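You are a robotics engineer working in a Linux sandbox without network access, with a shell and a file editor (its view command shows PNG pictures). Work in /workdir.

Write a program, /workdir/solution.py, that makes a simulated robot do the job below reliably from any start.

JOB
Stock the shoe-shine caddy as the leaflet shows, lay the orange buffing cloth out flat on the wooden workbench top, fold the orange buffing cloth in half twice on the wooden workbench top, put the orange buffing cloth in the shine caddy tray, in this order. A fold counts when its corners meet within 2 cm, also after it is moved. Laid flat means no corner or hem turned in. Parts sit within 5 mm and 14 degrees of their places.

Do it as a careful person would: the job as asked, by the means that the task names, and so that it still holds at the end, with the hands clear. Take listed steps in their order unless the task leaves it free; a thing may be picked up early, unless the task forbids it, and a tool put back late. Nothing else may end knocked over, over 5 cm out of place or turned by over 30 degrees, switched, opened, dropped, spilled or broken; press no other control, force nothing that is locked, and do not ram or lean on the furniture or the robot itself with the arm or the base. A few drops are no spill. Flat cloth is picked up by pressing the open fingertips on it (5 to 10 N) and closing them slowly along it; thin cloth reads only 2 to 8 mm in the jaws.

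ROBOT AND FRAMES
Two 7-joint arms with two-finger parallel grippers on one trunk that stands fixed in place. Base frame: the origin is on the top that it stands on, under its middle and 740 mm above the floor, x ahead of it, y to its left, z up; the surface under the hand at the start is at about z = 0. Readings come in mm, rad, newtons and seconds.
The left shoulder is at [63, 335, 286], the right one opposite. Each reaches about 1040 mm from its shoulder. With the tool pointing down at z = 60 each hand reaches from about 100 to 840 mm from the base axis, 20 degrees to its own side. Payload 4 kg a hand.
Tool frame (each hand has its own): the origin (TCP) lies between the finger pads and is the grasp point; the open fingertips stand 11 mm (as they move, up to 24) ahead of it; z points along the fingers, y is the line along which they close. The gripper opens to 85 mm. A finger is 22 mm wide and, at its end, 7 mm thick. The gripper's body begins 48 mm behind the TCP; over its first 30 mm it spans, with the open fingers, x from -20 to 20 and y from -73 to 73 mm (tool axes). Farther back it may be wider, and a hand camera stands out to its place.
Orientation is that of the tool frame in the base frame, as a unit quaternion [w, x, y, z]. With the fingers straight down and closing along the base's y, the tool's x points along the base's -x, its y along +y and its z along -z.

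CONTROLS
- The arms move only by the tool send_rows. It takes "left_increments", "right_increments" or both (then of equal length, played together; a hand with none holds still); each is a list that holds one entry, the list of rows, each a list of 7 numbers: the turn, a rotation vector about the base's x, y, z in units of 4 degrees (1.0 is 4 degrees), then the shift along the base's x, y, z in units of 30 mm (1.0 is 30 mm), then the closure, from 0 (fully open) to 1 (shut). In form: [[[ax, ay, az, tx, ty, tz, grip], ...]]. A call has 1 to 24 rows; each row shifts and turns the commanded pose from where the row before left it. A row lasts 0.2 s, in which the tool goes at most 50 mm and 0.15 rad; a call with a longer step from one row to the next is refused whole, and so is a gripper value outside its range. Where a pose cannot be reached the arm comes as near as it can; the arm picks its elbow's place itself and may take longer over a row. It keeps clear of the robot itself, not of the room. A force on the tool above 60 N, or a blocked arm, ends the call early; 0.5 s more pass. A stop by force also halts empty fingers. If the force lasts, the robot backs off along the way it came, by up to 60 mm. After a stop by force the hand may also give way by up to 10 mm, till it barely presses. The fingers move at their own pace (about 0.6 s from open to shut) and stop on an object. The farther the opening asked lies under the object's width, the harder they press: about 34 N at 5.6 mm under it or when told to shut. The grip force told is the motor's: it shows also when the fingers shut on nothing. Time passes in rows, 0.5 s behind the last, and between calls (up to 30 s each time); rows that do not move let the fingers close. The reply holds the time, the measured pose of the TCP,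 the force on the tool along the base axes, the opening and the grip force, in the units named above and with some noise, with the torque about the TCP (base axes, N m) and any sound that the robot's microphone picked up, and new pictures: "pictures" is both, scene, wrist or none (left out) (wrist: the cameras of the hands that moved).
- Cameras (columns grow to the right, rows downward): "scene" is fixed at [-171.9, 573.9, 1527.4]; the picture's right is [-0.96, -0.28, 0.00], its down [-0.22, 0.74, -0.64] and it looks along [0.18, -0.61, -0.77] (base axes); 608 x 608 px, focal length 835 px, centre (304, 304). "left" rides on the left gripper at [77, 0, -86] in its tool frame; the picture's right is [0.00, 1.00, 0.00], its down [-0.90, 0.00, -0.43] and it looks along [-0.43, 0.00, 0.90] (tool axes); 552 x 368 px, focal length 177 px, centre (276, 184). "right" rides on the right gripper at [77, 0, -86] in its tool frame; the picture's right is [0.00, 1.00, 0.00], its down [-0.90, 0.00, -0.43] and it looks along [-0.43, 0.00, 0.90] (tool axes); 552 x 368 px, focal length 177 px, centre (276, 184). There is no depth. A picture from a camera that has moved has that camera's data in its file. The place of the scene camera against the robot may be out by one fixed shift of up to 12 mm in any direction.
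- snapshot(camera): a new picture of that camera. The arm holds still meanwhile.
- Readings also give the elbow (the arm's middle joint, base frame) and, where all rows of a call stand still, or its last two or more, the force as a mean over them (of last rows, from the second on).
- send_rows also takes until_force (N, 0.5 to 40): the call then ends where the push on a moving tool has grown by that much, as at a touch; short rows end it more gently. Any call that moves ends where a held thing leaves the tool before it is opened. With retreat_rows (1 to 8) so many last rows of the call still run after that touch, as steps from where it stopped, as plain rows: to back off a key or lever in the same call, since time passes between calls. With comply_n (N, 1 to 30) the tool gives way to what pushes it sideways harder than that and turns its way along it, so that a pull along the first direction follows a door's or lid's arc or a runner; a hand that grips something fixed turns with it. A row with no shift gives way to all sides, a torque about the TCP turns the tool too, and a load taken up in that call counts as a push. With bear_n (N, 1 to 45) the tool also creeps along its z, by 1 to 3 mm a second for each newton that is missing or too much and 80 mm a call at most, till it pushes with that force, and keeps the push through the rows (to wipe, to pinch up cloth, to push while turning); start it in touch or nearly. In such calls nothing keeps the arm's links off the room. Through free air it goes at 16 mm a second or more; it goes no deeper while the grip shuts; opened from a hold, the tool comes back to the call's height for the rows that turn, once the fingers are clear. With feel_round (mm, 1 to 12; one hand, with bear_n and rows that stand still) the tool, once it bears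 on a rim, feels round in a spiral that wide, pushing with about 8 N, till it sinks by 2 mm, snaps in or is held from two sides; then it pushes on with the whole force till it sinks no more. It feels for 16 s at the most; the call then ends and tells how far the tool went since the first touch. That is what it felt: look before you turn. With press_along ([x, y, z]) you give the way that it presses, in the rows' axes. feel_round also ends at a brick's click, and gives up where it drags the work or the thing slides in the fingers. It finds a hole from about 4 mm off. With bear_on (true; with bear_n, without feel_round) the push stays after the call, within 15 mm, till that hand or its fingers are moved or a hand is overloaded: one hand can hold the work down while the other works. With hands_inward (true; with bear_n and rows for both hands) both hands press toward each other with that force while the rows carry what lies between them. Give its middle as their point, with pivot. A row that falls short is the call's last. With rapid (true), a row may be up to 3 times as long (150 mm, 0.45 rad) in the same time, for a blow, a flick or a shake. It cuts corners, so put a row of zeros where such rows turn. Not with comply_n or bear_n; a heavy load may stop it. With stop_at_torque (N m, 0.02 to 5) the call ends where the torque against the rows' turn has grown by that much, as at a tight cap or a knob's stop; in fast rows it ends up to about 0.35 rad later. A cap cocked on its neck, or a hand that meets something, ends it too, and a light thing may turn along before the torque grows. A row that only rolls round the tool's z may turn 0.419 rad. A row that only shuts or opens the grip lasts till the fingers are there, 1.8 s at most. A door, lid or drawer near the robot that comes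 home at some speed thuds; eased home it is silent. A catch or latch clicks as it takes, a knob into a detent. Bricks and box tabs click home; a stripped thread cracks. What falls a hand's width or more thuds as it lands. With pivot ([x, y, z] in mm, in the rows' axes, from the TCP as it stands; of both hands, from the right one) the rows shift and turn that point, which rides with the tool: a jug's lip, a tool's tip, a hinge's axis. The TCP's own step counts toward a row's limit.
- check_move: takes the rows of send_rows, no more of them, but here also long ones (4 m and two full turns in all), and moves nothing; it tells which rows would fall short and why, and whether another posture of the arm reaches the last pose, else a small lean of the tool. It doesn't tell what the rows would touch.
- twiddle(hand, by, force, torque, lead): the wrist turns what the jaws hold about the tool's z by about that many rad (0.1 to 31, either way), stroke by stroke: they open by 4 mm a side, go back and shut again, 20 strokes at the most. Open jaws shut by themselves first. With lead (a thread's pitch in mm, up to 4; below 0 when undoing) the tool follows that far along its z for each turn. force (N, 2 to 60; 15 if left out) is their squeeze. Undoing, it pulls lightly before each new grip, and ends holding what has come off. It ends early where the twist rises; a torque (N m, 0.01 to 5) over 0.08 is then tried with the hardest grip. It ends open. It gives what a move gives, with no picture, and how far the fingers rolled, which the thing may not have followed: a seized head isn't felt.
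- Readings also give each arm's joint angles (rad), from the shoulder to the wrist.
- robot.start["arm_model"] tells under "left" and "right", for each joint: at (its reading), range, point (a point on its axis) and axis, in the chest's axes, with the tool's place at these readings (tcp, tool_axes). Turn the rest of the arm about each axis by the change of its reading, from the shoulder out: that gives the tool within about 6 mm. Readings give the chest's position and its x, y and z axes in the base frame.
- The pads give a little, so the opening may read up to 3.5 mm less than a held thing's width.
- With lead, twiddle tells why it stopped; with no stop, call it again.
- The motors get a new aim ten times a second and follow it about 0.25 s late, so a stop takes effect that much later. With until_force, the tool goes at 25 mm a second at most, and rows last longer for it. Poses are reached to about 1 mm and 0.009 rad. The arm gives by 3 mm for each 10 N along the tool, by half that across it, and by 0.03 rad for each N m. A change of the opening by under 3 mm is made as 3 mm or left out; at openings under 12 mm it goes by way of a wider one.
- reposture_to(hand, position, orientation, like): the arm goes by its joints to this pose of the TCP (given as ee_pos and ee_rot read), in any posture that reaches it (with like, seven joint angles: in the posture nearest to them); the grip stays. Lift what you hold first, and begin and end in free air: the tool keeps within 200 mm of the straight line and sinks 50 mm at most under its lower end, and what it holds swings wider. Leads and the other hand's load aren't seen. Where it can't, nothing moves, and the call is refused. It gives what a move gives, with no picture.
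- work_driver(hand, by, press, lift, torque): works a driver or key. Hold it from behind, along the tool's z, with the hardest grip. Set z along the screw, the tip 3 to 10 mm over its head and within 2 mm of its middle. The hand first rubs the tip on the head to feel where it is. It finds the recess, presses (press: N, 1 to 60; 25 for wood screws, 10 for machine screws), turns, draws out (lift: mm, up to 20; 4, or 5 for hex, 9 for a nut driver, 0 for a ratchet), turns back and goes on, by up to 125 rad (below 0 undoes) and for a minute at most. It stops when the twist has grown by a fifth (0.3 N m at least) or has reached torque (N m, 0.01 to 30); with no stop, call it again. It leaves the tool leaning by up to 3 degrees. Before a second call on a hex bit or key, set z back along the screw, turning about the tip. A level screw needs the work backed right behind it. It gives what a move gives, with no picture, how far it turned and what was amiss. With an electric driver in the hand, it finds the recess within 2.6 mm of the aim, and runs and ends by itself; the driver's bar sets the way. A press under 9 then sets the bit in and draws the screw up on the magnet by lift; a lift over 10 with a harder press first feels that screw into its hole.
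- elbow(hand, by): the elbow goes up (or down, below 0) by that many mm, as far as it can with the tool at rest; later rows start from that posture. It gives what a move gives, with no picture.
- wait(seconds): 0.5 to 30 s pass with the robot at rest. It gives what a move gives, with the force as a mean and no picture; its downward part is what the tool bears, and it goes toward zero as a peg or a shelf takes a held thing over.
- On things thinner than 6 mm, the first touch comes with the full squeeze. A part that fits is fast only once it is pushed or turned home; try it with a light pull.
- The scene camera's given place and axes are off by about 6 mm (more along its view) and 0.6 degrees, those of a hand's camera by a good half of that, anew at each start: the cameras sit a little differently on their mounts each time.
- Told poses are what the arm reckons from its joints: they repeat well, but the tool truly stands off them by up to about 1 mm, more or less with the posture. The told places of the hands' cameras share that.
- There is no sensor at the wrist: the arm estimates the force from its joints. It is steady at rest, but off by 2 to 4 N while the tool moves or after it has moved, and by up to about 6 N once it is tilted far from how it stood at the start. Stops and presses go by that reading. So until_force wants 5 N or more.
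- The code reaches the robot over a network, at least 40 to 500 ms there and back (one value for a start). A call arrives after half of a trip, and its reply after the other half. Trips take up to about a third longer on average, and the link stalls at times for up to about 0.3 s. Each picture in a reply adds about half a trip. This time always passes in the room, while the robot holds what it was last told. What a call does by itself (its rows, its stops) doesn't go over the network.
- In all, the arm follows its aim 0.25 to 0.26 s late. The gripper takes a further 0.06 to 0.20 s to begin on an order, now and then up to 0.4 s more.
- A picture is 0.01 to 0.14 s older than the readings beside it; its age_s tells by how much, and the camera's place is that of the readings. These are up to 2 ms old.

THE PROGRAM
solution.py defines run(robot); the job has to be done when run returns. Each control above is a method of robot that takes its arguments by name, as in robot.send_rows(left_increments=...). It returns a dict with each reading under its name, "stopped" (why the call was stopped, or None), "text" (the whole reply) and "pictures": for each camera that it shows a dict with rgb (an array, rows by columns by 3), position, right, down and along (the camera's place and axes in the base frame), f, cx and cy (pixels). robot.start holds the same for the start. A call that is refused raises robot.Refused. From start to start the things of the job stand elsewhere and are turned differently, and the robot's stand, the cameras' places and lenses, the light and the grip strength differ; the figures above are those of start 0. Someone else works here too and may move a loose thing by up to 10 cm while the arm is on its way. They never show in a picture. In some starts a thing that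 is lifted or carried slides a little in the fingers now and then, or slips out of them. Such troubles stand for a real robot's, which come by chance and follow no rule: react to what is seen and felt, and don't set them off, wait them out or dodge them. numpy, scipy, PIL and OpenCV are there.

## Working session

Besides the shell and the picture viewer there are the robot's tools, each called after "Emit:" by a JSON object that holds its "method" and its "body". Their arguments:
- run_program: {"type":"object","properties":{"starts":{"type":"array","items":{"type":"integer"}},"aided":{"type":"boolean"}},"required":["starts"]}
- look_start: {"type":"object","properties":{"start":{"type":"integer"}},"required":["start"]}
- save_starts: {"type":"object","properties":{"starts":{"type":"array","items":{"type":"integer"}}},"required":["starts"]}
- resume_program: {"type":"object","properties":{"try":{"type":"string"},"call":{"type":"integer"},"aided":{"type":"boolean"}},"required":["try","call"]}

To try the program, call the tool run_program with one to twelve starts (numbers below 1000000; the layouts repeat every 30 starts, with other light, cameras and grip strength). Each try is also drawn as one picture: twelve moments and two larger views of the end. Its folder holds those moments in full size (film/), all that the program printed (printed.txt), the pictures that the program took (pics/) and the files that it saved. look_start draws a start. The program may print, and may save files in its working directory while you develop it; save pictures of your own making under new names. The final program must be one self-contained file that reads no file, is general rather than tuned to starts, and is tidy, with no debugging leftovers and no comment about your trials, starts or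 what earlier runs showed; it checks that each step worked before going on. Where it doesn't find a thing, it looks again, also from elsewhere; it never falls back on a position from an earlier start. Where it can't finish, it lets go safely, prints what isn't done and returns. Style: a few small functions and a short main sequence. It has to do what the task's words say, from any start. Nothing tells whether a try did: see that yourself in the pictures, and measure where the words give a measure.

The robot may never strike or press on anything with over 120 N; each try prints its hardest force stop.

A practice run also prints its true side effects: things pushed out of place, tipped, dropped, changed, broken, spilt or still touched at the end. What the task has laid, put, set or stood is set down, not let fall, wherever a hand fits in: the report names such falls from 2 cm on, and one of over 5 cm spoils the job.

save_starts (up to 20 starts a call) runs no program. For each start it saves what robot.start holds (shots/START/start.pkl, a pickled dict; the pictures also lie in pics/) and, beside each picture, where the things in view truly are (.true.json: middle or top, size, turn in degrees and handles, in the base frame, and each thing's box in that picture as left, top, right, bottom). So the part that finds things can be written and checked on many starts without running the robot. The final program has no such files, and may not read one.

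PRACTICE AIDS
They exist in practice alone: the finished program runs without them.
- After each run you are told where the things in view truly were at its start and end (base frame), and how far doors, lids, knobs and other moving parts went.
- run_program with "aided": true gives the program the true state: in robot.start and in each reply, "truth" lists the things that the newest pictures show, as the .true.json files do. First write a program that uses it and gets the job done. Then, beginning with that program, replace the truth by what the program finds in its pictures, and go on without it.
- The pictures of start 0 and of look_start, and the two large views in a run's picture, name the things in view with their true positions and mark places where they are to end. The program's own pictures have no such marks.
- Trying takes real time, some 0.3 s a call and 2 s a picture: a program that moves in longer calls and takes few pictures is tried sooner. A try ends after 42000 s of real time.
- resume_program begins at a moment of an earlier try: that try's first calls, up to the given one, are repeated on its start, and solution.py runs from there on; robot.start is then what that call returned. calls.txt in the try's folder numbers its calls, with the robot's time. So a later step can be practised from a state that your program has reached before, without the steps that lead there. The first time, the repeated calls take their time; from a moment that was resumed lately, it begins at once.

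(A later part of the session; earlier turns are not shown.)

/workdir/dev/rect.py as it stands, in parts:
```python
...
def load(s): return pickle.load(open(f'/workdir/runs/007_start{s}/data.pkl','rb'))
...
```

```bash
cd /workdir && cat dev/x_try.py dev/x_cloth.py dev/x_note.py dev/x_spy.py; cut -c1-300 dev/x_emb.py; cat dev/rr.py dev/a42.py
```

```text
def fold2(hands, bench, sheet):
    K = true_cloth()[1]; x = -unit(at_height(K.mean(0) - sheet.middle, 0))
    STAGE[0] = 'f2'; second = carried(hands, bench, second_folds(hands, bench, sheet.edge(x), sheet.edge(-x)))
    sheet = find_cloth(hands, bench, second.lane.world([-60, 0, 0]), 310); note('f2', sheet, second.lane); x = CTX['x'] = second.lane.axes[:, 0]
    for pos, rot in list(second.at(-1).values())[::-1]:
        p = pos + 24 * rot[:, 2]; wipe(hands, bench, p + 30 * x, p - 52 * x)
    sheet = find_cloth(hands, bench, sheet.middle, 310); note('f2', sheet, second.lane); return sheet
def tray(hands, bench, sheet):
    way = unit(at_height(true_cloth()[1].mean(0) - sheet.middle, 0))
    STAGE[0] = 'f3'; third = carried(hands, bench, stowings(hands, bench, sheet, way, CTX['x'])); CTX['x'] = third.lane.axes[:, 0]
    sheet = find_cloth(hands, bench, bench.caddy.world([0, 36, 0]), 310); note('f3', sheet, third.lane)
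    return sheet
def trial(spy, hands, bench):
    V.update(inset=28)
    sheet = find_cloth(hands, bench, bench.middle, 330)
    note('f1', sheet, bench.caddy)
    sheet = fold2(hands, bench, sheet)
    sheet = tray(hands, bench, sheet)
def choose(*a): return a[CTX['rng'].integers(len(a))]
def vary(): V.update(grip=choose(*'SAB'))
def vary_folds(): V.update(gap1=choose(36, 42), low=choose(False, True), gap2=choose(70, 84), force2=choose(8, 18), inset2=choose(14, 24), fold2=choose(*'MMC'), tray=choose('corner', 'crease'))
def run(robot):
    import traceback
    spy = Spy(robot); hands = [Hand(spy, s) for s in ('left', 'right')]
    try:
        bench = survey(hands); T = spy.T; CTX.update(hands=hands, bench=bench, rng=np.random.default_rng(abs(int(T['caddy leaflet']['centre'][0] + 7 * T['caddy leaflet']['centre'][1]))))
        for kind in KINDS * STOCK:
            try: stock(hands[1], bench, kind)
            except Exception: log(traceback.format_exc()[-300:])
        log('stocked', spy.t); rise(hands, bench.solids)
        if not STOCK: bench.furnish(bench.leaflet, [Part(k, np.array(T[TRUE[k.name]]['centre']) - UP * k.length / 2, UP) for k in KINDS if TRUE[k.name] in T] + [Part(k, bench.caddy.world(k.well), UP) for k in KINDS])
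        slide_leaflet(hands, bench, Frame(*bench.caddy.world([170, 345, 0])[:2], bench.caddy.yaw), 50)
        sheet = find_cloth(hands, bench, bench.middle - 220 * bench.caddy.axes[:, 1]); note('flat', sheet, 'h'); lanes = {}
        while True:
            STAGE[0] = 'flat'; sheet = flatten(hands, bench, sheet); vary_folds()
            key = V['fold2'], V['low']; lanes[key] = lanes.get(key) or fold_lanes(hands, bench)
            STAGE[0] = 'f1'; first = carried(hands, bench, first_folds(hands, bench, sheet, lanes[key]))
            sheet = find_cloth(hands, bench, first.lane.world([-70, 0, 0]) if first else bench.middle, 330)
            if not first: continue
            note('f1', sheet, first.lane); x = first.lane.axes[:, 0]
            STAGE[0] = 'f2'; second = carried(hands, bench, second_folds(hands, bench, sheet.edge(x), sheet.edge(-x)))
            sheet = find_cloth(hands, bench, second.lane.world([-60, 0, 0]) if second else bench.middle, 310)
            if not second: continue
            note('f2', sheet, second.lane); x = second.lane.axes[:, 0]
            if V['fold2'] == 'C':
                for pos, rot in second.at(-1).values():
                    p = pos + 24 * rot[:, 2]; wipe(hands, bench, p + 27 * x, p - 55 * x)
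                sheet = find_cloth(hands, bench, sheet.middle, 310); note('f2', sheet, second.lane)
            K = true_cloth()[1]
            if spread_of(K) > 60: continue
            way = unit(at_height(K.mean(0) - sheet.middle, 0)); peek('p2', K.mean(0), way)
            STAGE[0] = 'f3'; third = carried(hands, bench, stowings(hands, bench, sheet, way, x))
            sheet = find_cloth(hands, bench, bench.caddy.world([0, 36, 0]) if third else sheet.middle, 330)
            if third: note('f3', sheet, third.lane)
    except Exception:
        log(traceback.format_exc()[-300:])
    dump()
STOCK = 1

NPIC = [0]; STAGE = ['flat']; CTX = {}
def spread_of(K): return round(max(np.linalg.norm(a - b) for a, b in combinations(K, 2)))
def true_cloth(): c = SPY[0].T['orange buffing cloth']; return c, np.array(c['own_corners'], float)
def keep(v): return (v.picture, v.pos, v.rot, v.gap)
def peek(tag, point, outward, z=55):
    hands, bench = CTX['hands'], CTX['bench']; r = hands[1]; r.opening = OPEN
    pos, rot, room = r.eased(at_height(point - 5 * outward, z), pointing(bearing(-outward), 0.5), bench.solids)
    if room > 5 and travel(r, (pos, rot), bench.solids):
        v = r.look(); DATA.append(dict(tag=tag, t=SPY[0].t, K=true_cloth()[1], views=[keep(v)]))
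    rise([r], bench.solids)
def note(tag, x, *more):
    spy = SPY[0]
    if tag in ('parts', 'close', 'near', 'held', 'down', 'felt', 'plan'): return note_stock(tag, x, *more)
    if tag == 'leaflet':
        t = spy.T['caddy leaflet']; f = lambda F: (*r0(F.origin[:2]), r0(np.degrees(wrapped(F.yaw))))
        return log(tag, round(spy.t), 'seen', f(x), 'expected', f(more[0]), 'true', r0(t['centre'][:2]), t['yaw'])
    if tag == 'wipe':
        inward, h, n = more; v = h.look() if n else None; c, K = true_cloth(); j = np.linalg.norm(K - x, axis=1).argmin(); q = K[j] - at_height(x, 0)
        DATA.append(dict(tag='wipe%d' % n, t=spy.t, K=K, corner=x, inward=inward, views=[keep(v)] if n else [])); CTX.setdefault('w', []).append(r0([q @ inward, q @ np.cross(UP, inward), q[2]]))
        if n == 2: log('  wipe', h.side[0], j, *CTX.pop('w'), 'gap', h.gap)
        return
    if isinstance(x, Carry):
        hs = list(x.poses); r = CTX['hands'][1]; see = tag != 'open' and (STAGE[0] != 'flat' or tag != 'carry' and CTX.get('share', 0) > 0.55); v = r.look() if see else None; c, K = true_cloth(); tips = np.array([h.pos + tip_ahead(h.gap) * h.rot[:, 2] for h in hs])
        DATA.append(dict(tag=tag, stage=STAGE[0], t=spy.t, K=K, open=c['lies_open'], tips=tips, gaps=[h.gap for h in hs], lane=[*x.lane.origin[:2], x.lane.yaw], V=dict(V), info=getattr(x, 'info', None), views=[keep(v)] if see else []))
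        if tag == 'carry': log(f'  carry t{spy.t:.0f}', ''.join(h.side[0] for h in hs), 'lane', r0(CTX['bench'].caddy.local(x.lane.origin)[:2]), r0(np.degrees(wrapped(x.lane.yaw - CTX['bench'].caddy.yaw))), 'm', round(x.merit), *getattr(x, 'info', {}).values(), 'gaps', [h.gap for h in hs])
        return
    c, K = true_cloth(); NPIC[0] += 1; pic = spy.last['pictures']['right']; r = CTX['hands'][1]; W = View(pic, r.pos, r.rot, r.gap, r.mount)
    DATA.append(dict(tag=tag, t=spy.t, K=K, ring=x.ring, open=c['lies_open'], top=c['top_z'], how=more[0] if tag == 'flat' else tag, V=dict(V), views=[keep(W)]))
    CTX['share'] = x.share; ctr = x.middle; n = 260; k = 1.9 if x.share > 0.35 or tag == 'flat' else 1.1
    I, J = np.meshgrid(np.arange(n), np.arange(n)); X = np.stack([(I - n / 2) * k, (n / 2 - J) * k, I * 0 + 20 * (tag == 'f3')], -1) @ CTX['bench'].caddy.axes.T + ctr
    im = sample(pic['rgb'], W.project(X))[:, :, ::-1].copy()
    for q in (K - ctr) @ CTX['bench'].caddy.axes: cv2.circle(im, (int(round(n / 2 + q[0] / k)), int(round(n / 2 - q[1] / k))), 2, (255, 0, 0), -1)
    cv2.putText(im, f'{NPIC[0]}{more[0] if tag == "flat" else tag} ' + (f'{c["lies_open"]}' if tag in ('flat', 'f1') else f'{spread_of(K)}'), (4, 252), 0, .7, (255, 255, 255), 2); cv2.imwrite(f'top_{NPIC[0]:02d}{tag}.png', im)
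    t = f'{NPIC[0]} {more[0] if tag == "flat" else tag} t{spy.t:.0f} share {x.share:.2f} ' + (f'sides {r0(x.sides)} blunt {r0(x.blunt)} rag {x.ragged.max():.0f} ' if x.share > 0.8 or tag != 'flat' else '') + f'| open {c["lies_open"]} top {c["top_z"]:.0f}'
    if tag == 'flat': log(t, r0(np.linalg.norm(K - np.roll(K, -1, 0), axis=1)), r0(K[:, 2]) if x.share > 0.8 else '')
    else: L = more[0].local(K); log(t, r0(L), 'spread', spread_of(K) if tag != 'f1' else sorted(round(np.linalg.norm(a - b)) for a, b in combinations(K, 2))[:2])
    vary()
def dump():
    if 'bench' in CTX: b = CTX['bench']; pickle.dump((DATA, CTX['hands'][1].mount, b.wood, [*b.caddy.origin[:2], b.caddy.yaw]), open('data.pkl', 'wb'))


# ---- dev only: truth bookkeeping, logging
import pickle, sys
LOG = open('log.txt', 'w', buffering=1); CALLS = open('moves.txt', 'w', buffering=1); SPY = []; DATA = []; LIMIT = [1900]
def log(*a): print(*a, file=LOG); print('#', *a, file=CALLS)
def r0(x): return np.round(np.asarray(x, float)).astype(int).tolist()
def r1(x): return np.round(np.asarray(x, float), 1).tolist()
class Spy:
    def __init__(s, robot):
        s.r = robot; s.start = robot.start; s.Refused = robot.Refused; s.T = {}; s.t = 0; s.n = 0; s.note(robot.start); SPY.append(s)
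    def note(s, rep):
        for t in rep.get('truth') or []: s.T[t['name']] = t
        s.t = rep.get('time_s', s.t); s.last = rep
        for l in rep['text'].split('\n'):
            if l and not l.startswith(('time_s', 'left_', 'right_', 'chest', 'taken', 'left joints', 'right joints', 'stops so far', 'hardest press')) and 'changed by as much' not in l and 'every row' not in l:
                log('  !', s.t, l.replace('out of reach, approached as far as the arm can', 'short')[:170])
        return rep
    def __getattr__(s, name):
        def call(**k):
            try: rep = s.note(getattr(s.r, name)(**k))
            except s.Refused as e: log('  ! refused', name, str(e)[:150]); raise
            if s.t > LIMIT[0]: raise Unfinished('dev time limit')
            s.n += 1; f = sys._getframe(1); who = []
            while f and len(who) < 2:
                if f.f_code.co_name not in ('send', 'move', 'grip', 'shift', '<listcomp>', '<genexpr>'): who.append(f.f_code.co_name)
                f = f.f_back
            hs = [h for h in ('left', 'right') if (h + '_increments' in k or k.get('hand') == h) and h + '_ee_pos' in rep]
            print(s.n, s.t, '<'.join(who), name[:4], {a: b for a, b in k.items() if np.isscalar(b) and a != 'hand'} or '', 'STOP' if rep.get('stopped') else '',
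                  *[f"{h[0]}{r1(rep[h + '_ee_pos'])} F{r0(rep[h + '_contact_force'])} g{rep[h + '_finger_gap']} q{r1(rep[h + '_joint angles'])}" for h in hs], file=CALLS)
            return rep
        return call
TRUE = dict(zip([k.name for k in KINDS], ('black polish tin', 'tan polish tin', 'leather cream bottle', 'polish dauber')))
def part_error(p):
    if p is None: return None
    t = SPY[0].T.get(TRUE[p.kind.name]); c = p.at(p.kind.length / 2); tilt = round(float(np.degrees(arccos(p.axis[2]))))
    return (p.kind.name[:3], r1(c - t['centre']), tilt, t['tilt']) if t else (p.kind.name[:3], r0(c), tilt)
def note_stock(tag, *a):
    spy = SPY[0]
    if tag in ('parts', 'close', 'near', 'held'):
        log(tag, round(spy.t), *[part_error(p) for p in a[0]], r1(np.multiply(a[2:], 100)) or '')
        DATA.append(dict(tag=tag, t=spy.t, parts=[p and (p.kind.name, p.foot, p.axis) for p in a[0]], T=dict(spy.T), views=[(v.picture, v.pos, v.rot, v.gap) for v in a[1]]))
    elif tag == 'plan': log(' plan', round(spy.t), r0(np.degrees(a[0][:2])), a[0][2], 'take z', r1(a[1][1][:, 2]), 'give z', r1(a[2][1][:, 2]), 'y', r1(a[2][1][:, 1]), 'high', r0(a[3][0][0][2]))
    else: log(' ', tag, round(spy.t), r1(a[0]))

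def resumed(robot):
    import zlib, base64
    d = pickle.loads(zlib.decompress(base64.b64decode(b'eJzt232wZgdB3/Hd7IawkFpqG0BMpiozzJYSDC8ypGVyb7PaJ2VNZKJEi6a4m73JbmaTTbN32yTCuLXktdtKhye0sRZiq9NIUKmU0aLOvYyD9Q3bQS3ScVomvCm0kI4FsZSmd+9z7+/sNrub3wk3fuPe7+cP7stzznPO89vvufAPR7ff/+GtW1a9ebrz2Pa/f+jQvumx59585KZbbn/pG687dOvCS286cnDxwJ5bb91z+/TY+W+8
    if 'left_ee_pos' not in spy.start: spy.start.update(spy.wait(seconds=0.5))
    hands = [Hand(spy, s) for s in ('left', 'right')]; hands[1].mount = d['mount']; b = Bench.__new__(Bench)
    for h in hands: h.opening = h.gap if h.gap > 20 else 0
    b.wood, b.caddy, b.top, b.middle = d['wood'], Frame(*d['caddy']), d['top'], d['middle']; b.fixed = [Solid(*s) if isinstance(s, tuple) else Heap(s) for s in d['fixed']]
    b.furnish(Frame(*b.caddy.world([170, 345, 0])[:2], b.caddy.yaw), [Part(k, b.caddy.world(k.well), UP) for k in KINDS]); CTX.update(hands=hands, bench=b); LIMIT[0] = 1e9
    return spy, hands, b
def vary(): pass
def run(robot):
    import traceback
    try: trial(*resumed(robot))
    except Exception: log(traceback.format_exc()[-500:])
    dump()
from lib import *
d=sorted(glob.glob('/workdir/runs/*_start*'))[-1]; print(d, os.popen('date +%H:%M').read().strip())
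for l in open(d+'/log.txt'):
    if 'short: row 1' not in l: print(l.rstrip().replace(', ',',')[:200])
D=pickle.load(open(d+'/data.pkl','rb'))[0]; ims=[]
for r in D:
    if r['views'] and 'ring' not in r and r['tag'] in (sys.argv[1].split(',') if len(sys.argv)>1 else ()):
        im=np.ascontiguousarray(r['views'][0][0]['rgb'][60:320,146:406,::-1]); cv2.putText(im,r.get('stage','')+r['tag'],(4,16),0,.5,(255,255,255),1); ims.append(im)
ims=[cv2.imread(f) for f in sorted(glob.glob(d+'/top_*png'))]+ims; c=min(len(ims),6); ims+=[0*ims[0]]*(-len(ims)%c)
cv2.imwrite('/workdir/view/a.jpg',np.vstack([np.hstack(ims[i:i+c]) for i in range(0,len(ims),c)]),[1,90])
from lib import *
import glob,sys
run=sys.argv[1]; stage=sys.argv[2]; tags=sys.argv[3].split(','); only=sys.argv[4:]
f=lambda K:' '.join(','.join(str(v) for v in k) for k in r0(K))
for d in sorted(glob.glob(f'/workdir/runs/{run}_start*'),key=lambda s:int(s.split('start')[1])):
    if only and d.split('start')[1] not in only: continue
    D=pickle.load(open(d+'/data.pkl','rb'))[0]
    for i,r in enumerate(D):
        if r['tag']=='carry' and r['stage']==stage:
            j=next((j for j in range(i,len(D)) if 'ring' in D[j]),None)
            if j is None: continue
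            prev=[x for x in D[:i] if 'ring' in x][-1]
            L=Frame(*r['lane']); print('==',d.split('start')[1],round(r['t']),'gaps',r['gaps'],D[i+1]['gaps'],'sides',r0(Sheet(prev['ring']).sides),*[r['V'].get(k) for k in dict(f1=['gap1'],f2=['fold2','gap2','force2','inset2','low'],f3=['tray'])[stage]])
            c=r['tips'].mean(0)*[1,1,0]; A=L.axes
            if len(r['tips'])==2:
                y=unit((r['tips'][0]-r['tips'][1])*[1,1,0]); y=y*np.sign((D[j-1]['tips'][0]-D[j-1]['tips'][1])@L.axes[:,1]); A=np.array([np.cross(y,UP),y,UP]).T
            K0=(prev['K']-c)@A; o=np.lexsort((K0[:,0],K0[:,1]>0)) if stage=='f1' else np.lexsort((K0[:,2],K0[:,0]>K0[:,0].mean())) if stage=='f2' else np.argsort(K0[:,2])
            print('  pre ',f(K0[o]),'| tips',f((r['tips']-c)@A),'| id',o)
            for x in D[i:j+1]:
                if 'tips' in x: c=x['tips'].mean(0)*([1,1,1] if x['tag']=='hang' else [1,1,0])
                if x['tag'] in tags or 'ring' in x: print('  '+x['tag'][:4].ljust(4),f((x['K'][o]-c)@(A if x['tag']=='carry' else L.axes)))
```

Emit:
{"method": "resume_program", "body": {"try": "045_start9", "call": 321, "aided": true}}

```text
start 9: the program ran to its end; ended at 876 s after 63 calls; force stops 0; side effects: none; picture: runs/049_start9/film.png
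truly, at the start (base frame, mm): black polish tin middle [36.0, -776.0, 21.0], turned 72.0 degrees; tan polish tin middle [112.0, -725.0, 24.0], turned 175.0 degrees; leather cream bottle middle [215.0, -791.0, 36.0], turned -152.0 degrees; polish dauber middle [221.0, -690.0, 55.0], turned -12.0 degrees; orange buffing cloth middle [212.0, -175.0, 21.0], its own corners [[167.0, -143.0, 1.0], [114.0, -197.0, 26.0], [273.0, -159.0, 8.0], [276.0, -106.0, 2.0]], 23% lying open; wooden workbench top top [340.0, -340.0, 0.0], turned -90.0 degrees; shine caddy tray top [181.0, -535.0, 18.0], turned -90.0 degrees; blue work t-shirt middle [482.0, 143.0, 44.0], its own corners (two of the hem, then the upper outer ends) [[388.0, 135.0, 4.0], [492.0, 161.0, 2.0], [401.0, 14.0, 12.0], [413.0, 202.0, 1.0]], the middle of its top edge [592.0, 111.0, 4.0], 12% lying open; shining board middle [145.0, -590.0, 6.0], turned -90.0 degrees; wooden shine caddy middle [145.0, -535.0, 28.0], turned -90.0 degrees; caddy leaflet middle [494.0, -399.0, 133.0], turned -85.0 degrees
truly, at the end (base frame, mm): black polish tin middle [34.0, -461.0, 30.0], turned 173.0 degrees; tan polish tin middle [34.0, -524.0, 30.0], turned 157.0 degrees; leather cream bottle middle [34.0, -580.0, 54.0], turned -169.0 degrees; polish dauber middle [34.0, -622.0, 61.0], turned -69.0 degrees; orange buffing cloth middle [177.0, -510.0, 31.0], its own corners [[99.0, -450.0, 21.0], [101.0, -497.0, 23.0], [106.0, -491.0, 20.0], [124.0, -466.0, 58.0]], 18% lying open; wooden workbench top top [340.0, -340.0, 0.0], turned -90.0 degrees; shine caddy tray top [181.0, -535.0, 18.0], turned -90.0 degrees; wooden shine caddy middle [145.0, -535.0, 28.0], turned -90.0 degrees; shining board middle [145.0, -590.0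, 6.0], turned -90.0 degrees
```

```bash
cd /workdir && python3 dev/rr.py carry,hang,laid; python3 dev/a42.py 049 f2 carry,laid; python3 dev/a42.py 049 f3 carry,hang,laid
```

```text
/workdir/runs/049_start9 11:05
1 f1 t748 share 0.50 sides [155,295,157,292] blunt [1,2,5,2] rag 3 | open 0.51 top 17 [[-235,165,6],[-488,312,9],[-486,321,1],[-228,174,1]] spread [12,12]
  carry t765 lr lane [-334,314] -30 m 48 gaps [2.9,4.0]
2 f2 t793 share 0.21 sides [160,120,157,128] blunt [8,4,2,7] rag 5 | open 0.22 top 33 [[-76,-82,14],[-111,-86,9],[-116,-77,1],[-93,-69,15]] spread 42
  wipe r 3 [41,-117,15] [14,-126,23] gap 80.8
  wipe l 3 [14,-13,23] [-20,8,32] gap 82.5
3 f2 t837 share 0.27 sides [160,165,154,157] blunt [4,5,3,3] rag 3 | open 0.29 top 28 [[-161,-102,7],[-118,-89,3],[-121,-80,1],[-150,-75,27]] spread 45
  carry t850 r lane [-20,36] 0 m 32 gaps [7.6]
4 f3 t875 share 0.15 sides [92,151,95,150] blunt [1,7,3,1] rag 5 | open 0.18 top 61 [[-65,-82,21],[-18,-80,23],[-24,-75,20],[-49,-57,58]] spread 52
== 9 765 gaps [2.9, 4.0] [2.9, 4.0] sides [155, 295, 157, 292] None None None None None
  pre  -246,-67,1 -244,-76,9 51,-63,1 50,-74,6 | tips 0,-54,11 0,54,14 | id [2 1 3 0]
  carr -235,-74,1 -233,-83,9 1,-59,9 1,-68,24
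  laid -34,-69,1 -29,-76,12 1,-59,17 2,-71,29
  f2   -34,-70,1 -29,-78,9 -12,-61,15 5,-74,14
== 9 850 gaps [7.6] [7.6] sides [160, 165, 154, 157] ridge
  pre  -32,-54,1 -34,-63,3 -77,-53,7 -54,-35,27 | tips 0,0,14 | id [2 1 0 3]
  carr -47,-48,1 -48,-58,1 -89,-43,7 -67,-29,28
  hang -9,-65,-26 -21,-57,-18 -59,-55,-47 -51,-27,-3
  laid -30,-64,22 -28,-70,28 -76,-67,22 -53,-30,61
  f3   -66,-62,20 -60,-67,23 -107,-69,21 -91,-44,58
```

View /workdir/view/a.jpg

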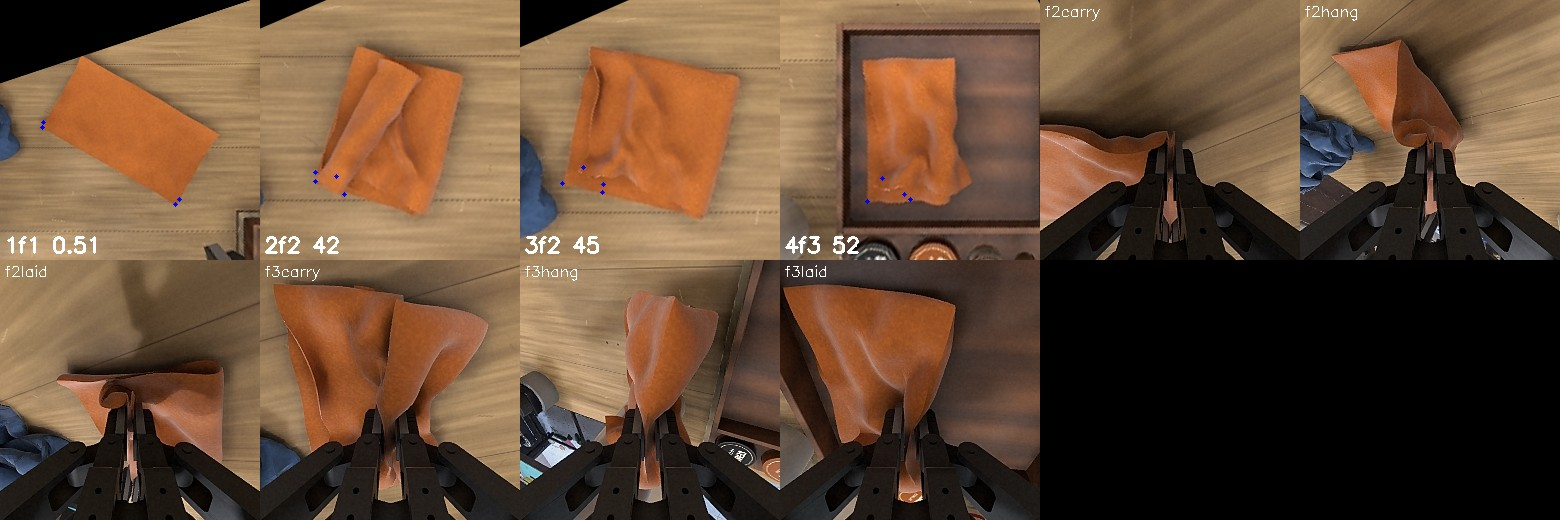

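```bash
cd /workdir; python3 dev/a42.py 045 f2 hang,laid | head -90; python3 dev/a42.py 042 f2 hang,laid | head -40
```

```text
== 0 907 gaps [36.0, 57.1] [36.0, 57.1] sides [155, 296, 156, 296] M 84 18 14 True
  pre  -149,67,1 -149,79,3 147,68,1 145,77,4 | tips 0,-59,0 0,59,0 | id [1 2 0 3]
  hang 110,-68,1 110,-75,3 -109,-71,1 -109,-75,5
  laid 109,-67,1 111,-73,3 -107,-74,1 -106,-76,5
  hang 101,59,-111 119,62,-98 -119,-96,-117 -87,-105,-91
  laid 181,-29,1 185,-20,6 -76,-176,1 -72,-153,7
  flat 188,-48,1 190,-39,9 -66,-194,1 -65,-174,7
== 0 1327 gaps [4.8, 3.6] [4.4, 3.6] sides [315, 146, 315, 146] M 84 8 14 False
  pre  -157,67,1 -151,74,1 160,64,2 160,68,5 | tips 0,57,14 0,-57,21 | id [2 3 1 0]
  hang -1,67,-129 -7,74,-113 11,68,-130 19,80,-115
  laid -127,66,2 -121,68,7 -125,64,1 -104,75,4
  f2   -127,65,2 -121,67,7 -125,63,1 -104,74,4
== 2 1032 gaps [9.7, 11.5] [9.7, 4.3] sides [317, 148, 316, 143] M 84 8 24 False
  pre  -158,-65,1 -154,-76,1 158,-64,4 161,-72,7 | tips 0,49,22 0,-49,19 | id [0 1 3 2]
  hang 26,-55,-135 -6,-75,-127 20,-60,-131 26,-68,-129
  laid -134,-74,1 -113,-88,1 -115,-69,1 -91,-87,1
  f2   -147,-64,1 -127,-80,1 -127,-61,1 -103,-81,1
== 2 1868 gaps [3.6, 7.2] [3.6, 4.7] sides [157, 295, 155, 296] C 84 8 24 True
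  pre  -262,-54,6 -271,-73,20 19,-73,1 11,-75,2 | tips 0,62,18 0,-62,18 | id [3 0 2 1]
  hang -124,-57,-119 -130,-74,-104 5,-71,-22 2,-69,-2
  laid -8,-49,3 -17,-70,8 14,-69,9 3,-67,12
  f2   -6,-53,3 -15,-75,9 16,-69,9 2,-63,23
== 4 1197 gaps [4.0, 6.4] [4.0, 6.4] sides [154, 294, 158, 295] M 84 8 24 False
  pre  -147,-69,5 -149,-79,8 148,-66,1 136,-70,21 | tips 0,57,18 0,-57,18 | id [3 0 2 1]
  hang -14,-57,-122 -23,-68,-115 0,-68,-123 23,-79,-94
  laid -118,-58,9 -114,-67,12 -116,-63,4 -89,-85,1
  f2   -119,-57,10 -115,-63,14 -116,-62,4 -90,-84,1
== 5 1040 gaps [3.6, 5.6] [3.6, 2.6] sides [142, 314, 149, 315] C 84 18 24 True
  pre  -298,61,1 -298,64,14 19,60,1 18,70,7 | tips 0,-58,17 0,58,18 | id [0 1 3 2]
  hang -142,65,-125 -142,67,-113 5,38,-29 0,62,11
  laid -21,64,1 -22,70,3 28,41,6 0,62,27
  f2   -21,64,1 -23,69,4 -44,55,13 -53,67,1
== 8 1376 gaps [10.5, 3.1] [10.5, 3.1] sides [154, 295, 155, 293] C 70 8 14 False
  pre  -263,47,1 -278,68,14 14,75,1 16,68,1 | tips 0,-62,17 0,62,17 | id [3 0 1 2]
  hang -118,59,-125 -131,80,-111 0,79,5 9,68,-17
  laid -5,60,0 -16,79,9 0,80,22 14,68,7
  f2   -4,59,1 -18,80,5 -43,77,15 6,69,27
== 9 769 gaps [7.6, 4.0] [7.2, 4.0] sides [155, 295, 157, 292] M 70 8 14 True
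  pre  -149,-70,1 -146,-79,9 148,-62,1 147,-73,6 | tips 0,62,19 0,-62,16 | id [2 1 3 0]
  hang 0,-71,-120 -5,-75,-112 0,-69,-121 20,-81,-114
  laid -114,-80,3 -113,-82,13 -108,-77,2 -89,-90,1
  f2   -122,-77,2 -121,-78,13 -115,-74,1 -95,-88,1
== 11 776 gaps [3.4, 4.6] [3.4, 4.2] sides [146, 314, 140, 320] M 70 8 24 False
  pre  -159,-75,1 -143,-68,19 157,-68,3 159,-63,15 | tips 0,48,21 0,-48,17 | id [0 1 3 2]
  hang -11,-83,-123 -27,-82,-104 -1,-79,-119 15,-80,-118
  laid -121,-80,1 -110,-72,23 -104,-80,1 -100,-85,1
  f2   -129,-77,1 -121,-67,23 -114,-77,1 -109,-83,1
== 13 1013 gaps [3.5, 4.0] [3.5, 4.0] sides [146, 315, 145, 314] M 84 8 14 False
  pre  -155,-66,1 -153,-71,10 162,-52,4 160,-66,5 | tips 0,56,22 0,-56,15 | id [2 3 1 0]
  hang -4,-52,-128 -25,-56,-116 14,-54,-126 20,-88,-109
  laid -126,-53,1 -124,-54,11 -113,-66,1 -79,-94,5
  f2   -127,-51,1 -124,-52,11 -112,-64,1 -78,-93,5
== 27 1530 gaps [4.5, 6.1] [4.5, 4.8] sides [144, 316, 146, 316] M 70 18 24 False
  pre  -155,-68,2 -152,-80,6 164,-58,1 154,-56,12 | tips 0,50,14 0,-50,10 | id [1 0 2 3]
  hang -7,-68,-129 -22,-80,-120 -2,-80,-127 30,-70,-114
  laid -119,-78,1 -125,-80,5 -92,-95,1 -63,-78,1
  f2   -129,-72,2 -136,-73,7 -98,-95,1 -67,-80,1
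== 29 999 gaps [3.6, 3.2] [3.6, 3.2] sides [157, 295, 155, 296] C 70 18 24 True
  pre  -275,-61,1 -278,-71,1 20,-71,1 16,-80,1 | tips 0,62,17 0,-62,19 | id [1 2 0 3]
  hang -130,-70,-123 -119,-93,-125 2,-68,-6 2,-81,5
  laid -13,-73,1 0,-96,1 1,-66,7 3,-81,15
  f2   -12,-73,1 -1,-95,1 -19,-73,28 -43,-78,21
== 0 483 gaps [4.4, 3.2] [4.4, 3.2] sides [144, 314, 146, 315] None 72 None None None
  pre  -155,79,1 -160,62,8 153,71,1 142,57,1 | tips 0,51,10 0,-51,8 | id [0 1 2 3]
  hang -9,67,-132 -34,53,-124 -7,62,-126 11,26,-140
  laid -125,69,1 -125,62,12 -101,70,3 -138,25,12
  f2   -125,71,1 -125,65,11 -100,71,2 -138,26,12
== 1 650 gaps [2.9] [2.9] sides [141, 316, 143, 324] None 72 None None None
  pre  -153,-58,1 -164,-46,9 163,-48,1 149,-60,1 | tips 0,0,5 | id [1 0 2 3]
  hang 0,-52,-131 -13,-60,-124 34,-52,-144 7,-54,-126
  laid -126,-56,3 -122,-61,12 -157,-48,1 -108,-65,1
  f2   -126,-56,3 -122,-61,12 -157,-48,1 -108,-65,1
== 1 1113 gaps [2.9] [2.9] sides [157, 293, 156, 299] None 72 None None None
  pre  -149,-56,3 -144,-65,10 145,-57,1 148,-63,7 | tips 0,0,5 | id [0 3 1 2]
  hang 11,-66,-132 -22,-59,-118 -9,-57,-116 18,-80,-103
  laid -139,-63,1 -116,-59,27 -101,-54,15 -87,-83,12
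  f2   -138,-63,1 -116,-59,28 -101,-54,15 -85,-84,12
== 2 1230 gaps [4.0] [3.2] sides [316, 148, 314, 143] None 72 None None None
  pre  -158,-54,1 -154,-57,4 159,-58,1 159,-53,1 | tips 0,0,3 | id [2 3 0 1]
  hang -8,-62,-140 -18,-56,-127 2,-63,-119 0,-48,-128
  laid -137,-68,3 -125,-65,9 -108,-65,6 -122,-51,1
  f2   -137,-67,2 -125,-64,8 -107,-64,6 -121,-50,1
== 5 1074 gaps [3.6] [3.6] sides [319, 144, 313, 144] None 72 None None None
  pre  -158,-53,1 -162,-56,8 155,-58,3 160,-48,4 | tips 0,0,3 | id [1 0 3 2]
  hang -1,-56,-128 -24,-65,-122 12,-65,-114 -3,-89,-112
  laid -120,-64,2 -119,-73,11 -73,-95,6 -96,-96,1
  f2   -120,-64,2 -119,-73,10 -74,-95,7 -96,-96,1
== 8 428 gaps [2.7] [2.7] sides [139, 317, 147, 315] None 72 None None None
  pre  -156,-58,1 -160,-48,2 156,-27,1 151,-60,1 | tips 0,0,5 | id [1 0 2 3]
  hang 17,-55,-139 -1,-67,-120 11,-34,-141 16,-64,-121
  laid -145,-48,1 -126,-55,1 -134,-26,2 -106,-67,4
  f2   -145,-48,1 -127,-56,1 -134,-26,2 -106,-67,4
== 16 636 gaps [3.2] [3.2] sides [153, 297, 156, 309] None 56 None None None
  pre  -137,61,1 -157,46,8 158,58,1 137,65,10 | tips 0,0,9 | id [3 0 2 1]
  hang 1,41,-130 -34,74,-117 -2,64,-134 5,49,-115
  laid -135,33,1 -131,62,7 -130,51,4 -96,44,1
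  f2   -135,34,1 -133,62,10 -131,52,3 -96,44,1
== 22 760 gaps [10.0] [10.0] sides [325, 144, 316, 147] None 56 None None None
  pre  -139,-75,1 -153,-49,17 170,-41,2 154,-53,5 | tips 0,0,7 | id [2 3 1 0]
  hang 23,-83,-151 23,-29,-140 188,10,-151 23,-58,-123
  laid -178,-67,1 -137,-29,6 7,32,1 -121,-43,2
  f2   -179,-68,1 -139,-30,7 7,33,1 -125,-44,4
```

```bash
cd /workdir && python3 dev/a42.py 045 f1 hang,laid | head -70; python3 -c "
import json,glob
f=glob.glob('shots/0/**/*scene.true.json',recursive=True)[0]
for t in json.load(open(f)) if isinstance(json.load(open(f)),list) else json.load(open(f))['things']: print({k:v for k,v in t.items() if k in ('name','centre','top','size','yaw')})"
```

```text
== 0 787 gaps [2.4, 2.4] [2.4, 2.4] sides [307, 287, 307, 293] 36
  pre  -158,-147,5 150,-147,6 -159,145,4 154,144,1 | tips 0,132,16 0,-132,20 | id [2 1 3 0]
  hang -10,-147,-143 8,-146,-140 -4,146,-142 11,147,-142
  laid -141,-148,3 -128,-147,1 -140,146,4 -132,148,1
  f1   -141,-148,3 -129,-148,1 -140,146,4 -132,147,1
== 0 1262 gaps [2.7, 2.4] [2.7, 2.4] sides [312, 289, 306, 289] 36
  pre  -147,-155,4 146,-155,6 -150,152,1 146,160,2 | tips 0,140,16 0,-140,16 | id [3 2 0 1]
  hang 18,-145,-131 39,-149,-126 10,160,-123 10,153,-135
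  laid -133,-156,1 -126,-161,1 -132,157,5 -128,156,2
  f1   -133,-154,1 -126,-161,1 -133,156,5 -128,156,2
== 2 976 gaps [2.5, 2.5] [2.5, 2.5] sides [289, 307, 293, 316] 36
  pre  -149,-155,7 146,-155,1 -148,157,3 143,157,1 | tips 0,142,16 0,-142,20 | id [2 3 1 0]
  hang -23,-157,-129 -5,-150,-130 30,147,-123 32,155,-119
  laid -133,-156,6 -125,-153,4 -124,159,1 -113,163,1
  f1   -133,-156,7 -125,-153,4 -124,159,1 -113,163,1
== 2 1803 gaps [2.5, 2.5] [2.5, 2.5] sides [310, 288, 312, 287] 42
  pre  -156,-142,1 156,-148,5 -156,144,8 142,129,1 | tips 0,130,17 0,-130,17 | id [1 2 0 3]
  hang -1,-140,-137 4,-150,-141 -18,139,-139 7,131,-132
  laid -140,-140,2 -138,-147,1 -139,144,21 -120,134,6
  f1   -140,-140,2 -138,-147,1 -139,143,20 -120,134,6
== 4 1135 gaps [2.4, 2.4] [2.4, 2.4] sides [309, 287, 308, 293] 42
  pre  -144,-139,20 158,-148,7 -152,144,6 160,145,1 | tips 0,132,15 0,-132,17 | id [1 2 0 3]
  hang -24,-138,-136 2,-153,-138 -18,146,-141 1,143,-139
  laid -134,-139,21 -130,-150,1 -140,146,8 -130,145,5
  f1   -134,-139,21 -130,-151,1 -140,146,8 -130,145,5
== 5 976 gaps [2.3, 2.3] [2.3, 2.3] sides [311, 289, 307, 289] 42
  pre  -139,-160,10 151,-156,7 -143,154,5 147,156,4 | tips 0,141,16 0,-141,16 | id [1 0 2 3]
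  hang -23,-159,-128 8,-157,-132 -28,156,-129 7,154,-132
  laid -125,-159,14 -123,-158,1 -131,158,7 -121,159,1
  f1   -126,-157,14 -124,-157,1 -131,159,7 -121,160,1
== 5 1843 gaps [2.3, 2.0] [2.3, 2.0] sides [310, 289, 307, 287] 36
  pre  -144,-155,1 148,-156,1 -140,151,11 144,157,1 | tips 0,141,17 0,-141,17 | id [2 3 1 0]
  hang 16,-157,-122 12,-156,-127 -4,147,-128 9,158,-130
  laid -129,-161,1 -111,-158,3 -128,146,14 -118,157,4
  f1   -132,-159,1 -114,-157,5 -127,146,14 -116,156,4
== 8 1319 gaps [2.4, 2.4] [2.4, 2.4] sides [287, 310, 292, 310] 36
  pre  -153,-147,9 143,-135,13 -153,143,4 160,142,1 | tips 0,132,15 0,-132,18 | id [0 3 1 2]
  hang -10,-149,-139 15,-130,-131 3,143,-141 7,145,-145
  laid -138,-147,14 -116,-131,1 -139,146,1 -132,148,1
  f1   -138,-147,14 -117,-132,1 -139,145,1 -132,147,1
== 9 715 gaps [2.5, 2.5] [2.5, 2.5] sides [290, 308, 292, 311] 42
  pre  -157,-145,6 158,-147,7 -155,146,10 159,147,2 | tips 0,132,16 0,-132,17 | id [0 3 1 2]
  hang -4,-148,-143 16,-144,-139 -11,143,-143 12,148,-144
  laid -142,-145,6 -130,-147,1 -140,148,9 -132,151,1
  f1   -141,-145,6 -130,-147,1 -140,148,9 -132,150,1
== 11 727 gaps [2.3, 2.7] [2.3, 2.3] sides [285, 310, 289, 309] 36
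  pre  -142,-155,14 150,-155,1 -137,146,18 150,157,5 | tips 0,141,14 0,-141,18 | id [2 3 1 0]
  hang -14,-149,-126 10,-153,-130 -30,138,-119 -3,162,-131
  laid -121,-160,10 -127,-155,3 -116,148,20 -124,164,1
  f1   -123,-154,15 -127,-152,3 -119,148,19 -125,164,1
== 13 954 gaps [2.4, 2.4] [2.4, 2.4] sides [311, 290, 310, 290] 42
  pre  -147,-158,2 146,-159,1 -147,154,8 145,154,5 | tips 0,142,15 0,-142,18 | id [0 1 3 2]
  hang -19,-160,-132 -16,-157,-129 -18,151,-131 16,153,-133
  laid -134,-159,6 -119,-161,4 -130,155,10 -125,157,1
  f1   -134,-158,5 -120,-160,4 -130,155,10 -124,158,1
== 27 1469 gaps [2.4, 2.4] [2.4, 2.4] sides [288, 311, 288, 311] 42
  pre  -138,-152,10 147,-163,5 -143,156,7 146,154,4 | tips 0,142,15 0,-142,17 | id [3 2 0 1]
  hang -13,-151,-125 1,-162,-133 -16,156,-131 16,155,-130
  laid -126,-150,12 -128,-160,1 -131,158,6 -118,158,2
  f1   -126,-150,12 -128,-160,1 -132,157,6 -119,159,2
== 29 940 gaps [2.5, 2.5] [2.5, 2.5] sides [308, 288, 311, 288] 42
  pre  -165,-140,1 147,-152,1 -155,144,1 151,140,1 | tips 0,130,18 0,-130,14 | id [3 0 2 1]
  hang -9,-147,-138 5,-150,-139 -9,147,-141 10,142,-137
  laid -136,-148,1 -126,-151,1 -141,146,1 -131,144,1
  f1   -136,-148,1 -127,-151,1 -141,146,1 -131,144,1
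{'name': 'black polish tin', 'centre': [50.0, -776.0, 21.0], 'size': [54.0, 54.0, 24.0], 'yaw': -118.0}
{'name': 'tan polish tin', 'centre': [200.0, -712.0, 24.0], 'size': [54.0, 54.0, 24.0], 'yaw': -90.0}
{'name': 'leather cream bottle', 'centre': [117.0, -712.0, 48.0], 'size': [36.0, 36.0, 71.0], 'yaw': -90.0}
{'name': 'polish dauber', 'centre': [282.0, -753.0, 55.0], 'size': [28.0, 28.0, 86.0], 'yaw': -126.0}
{'name': 'orange buffing cloth', 'centre': [165.0, -146.0, 23.0]}
{'name': 'wooden workbench top', 'top': [340.0, -340.0, 0.0], 'size': [1450.0, 790.0], 'yaw': -90.0}
{'name': 'shine caddy tray', 'top': [181.0, -535.0, 18.0], 'size': [210.0, 206.0], 'yaw': -90.0}
{'name': 'shining board', 'centre': [145.0, -590.0, 6.0], 'size': [350.0, 310.0, 12.0], 'yaw': -90.0}
{'name': 'blue work t-shirt', 'centre': [482.0, 143.0, 44.0]}
{'name': 'wooden shine caddy', 'centre': [145.0, -535.0, 28.0], 'size': [224.0, 292.0, 32.0], 'yaw': -90.0}
{'name': 'caddy leaflet', 'centre': [479.0, -377.0, 133.0], 'size': [420.0, 193.0, 265.0], 'yaw': -105.0}
```

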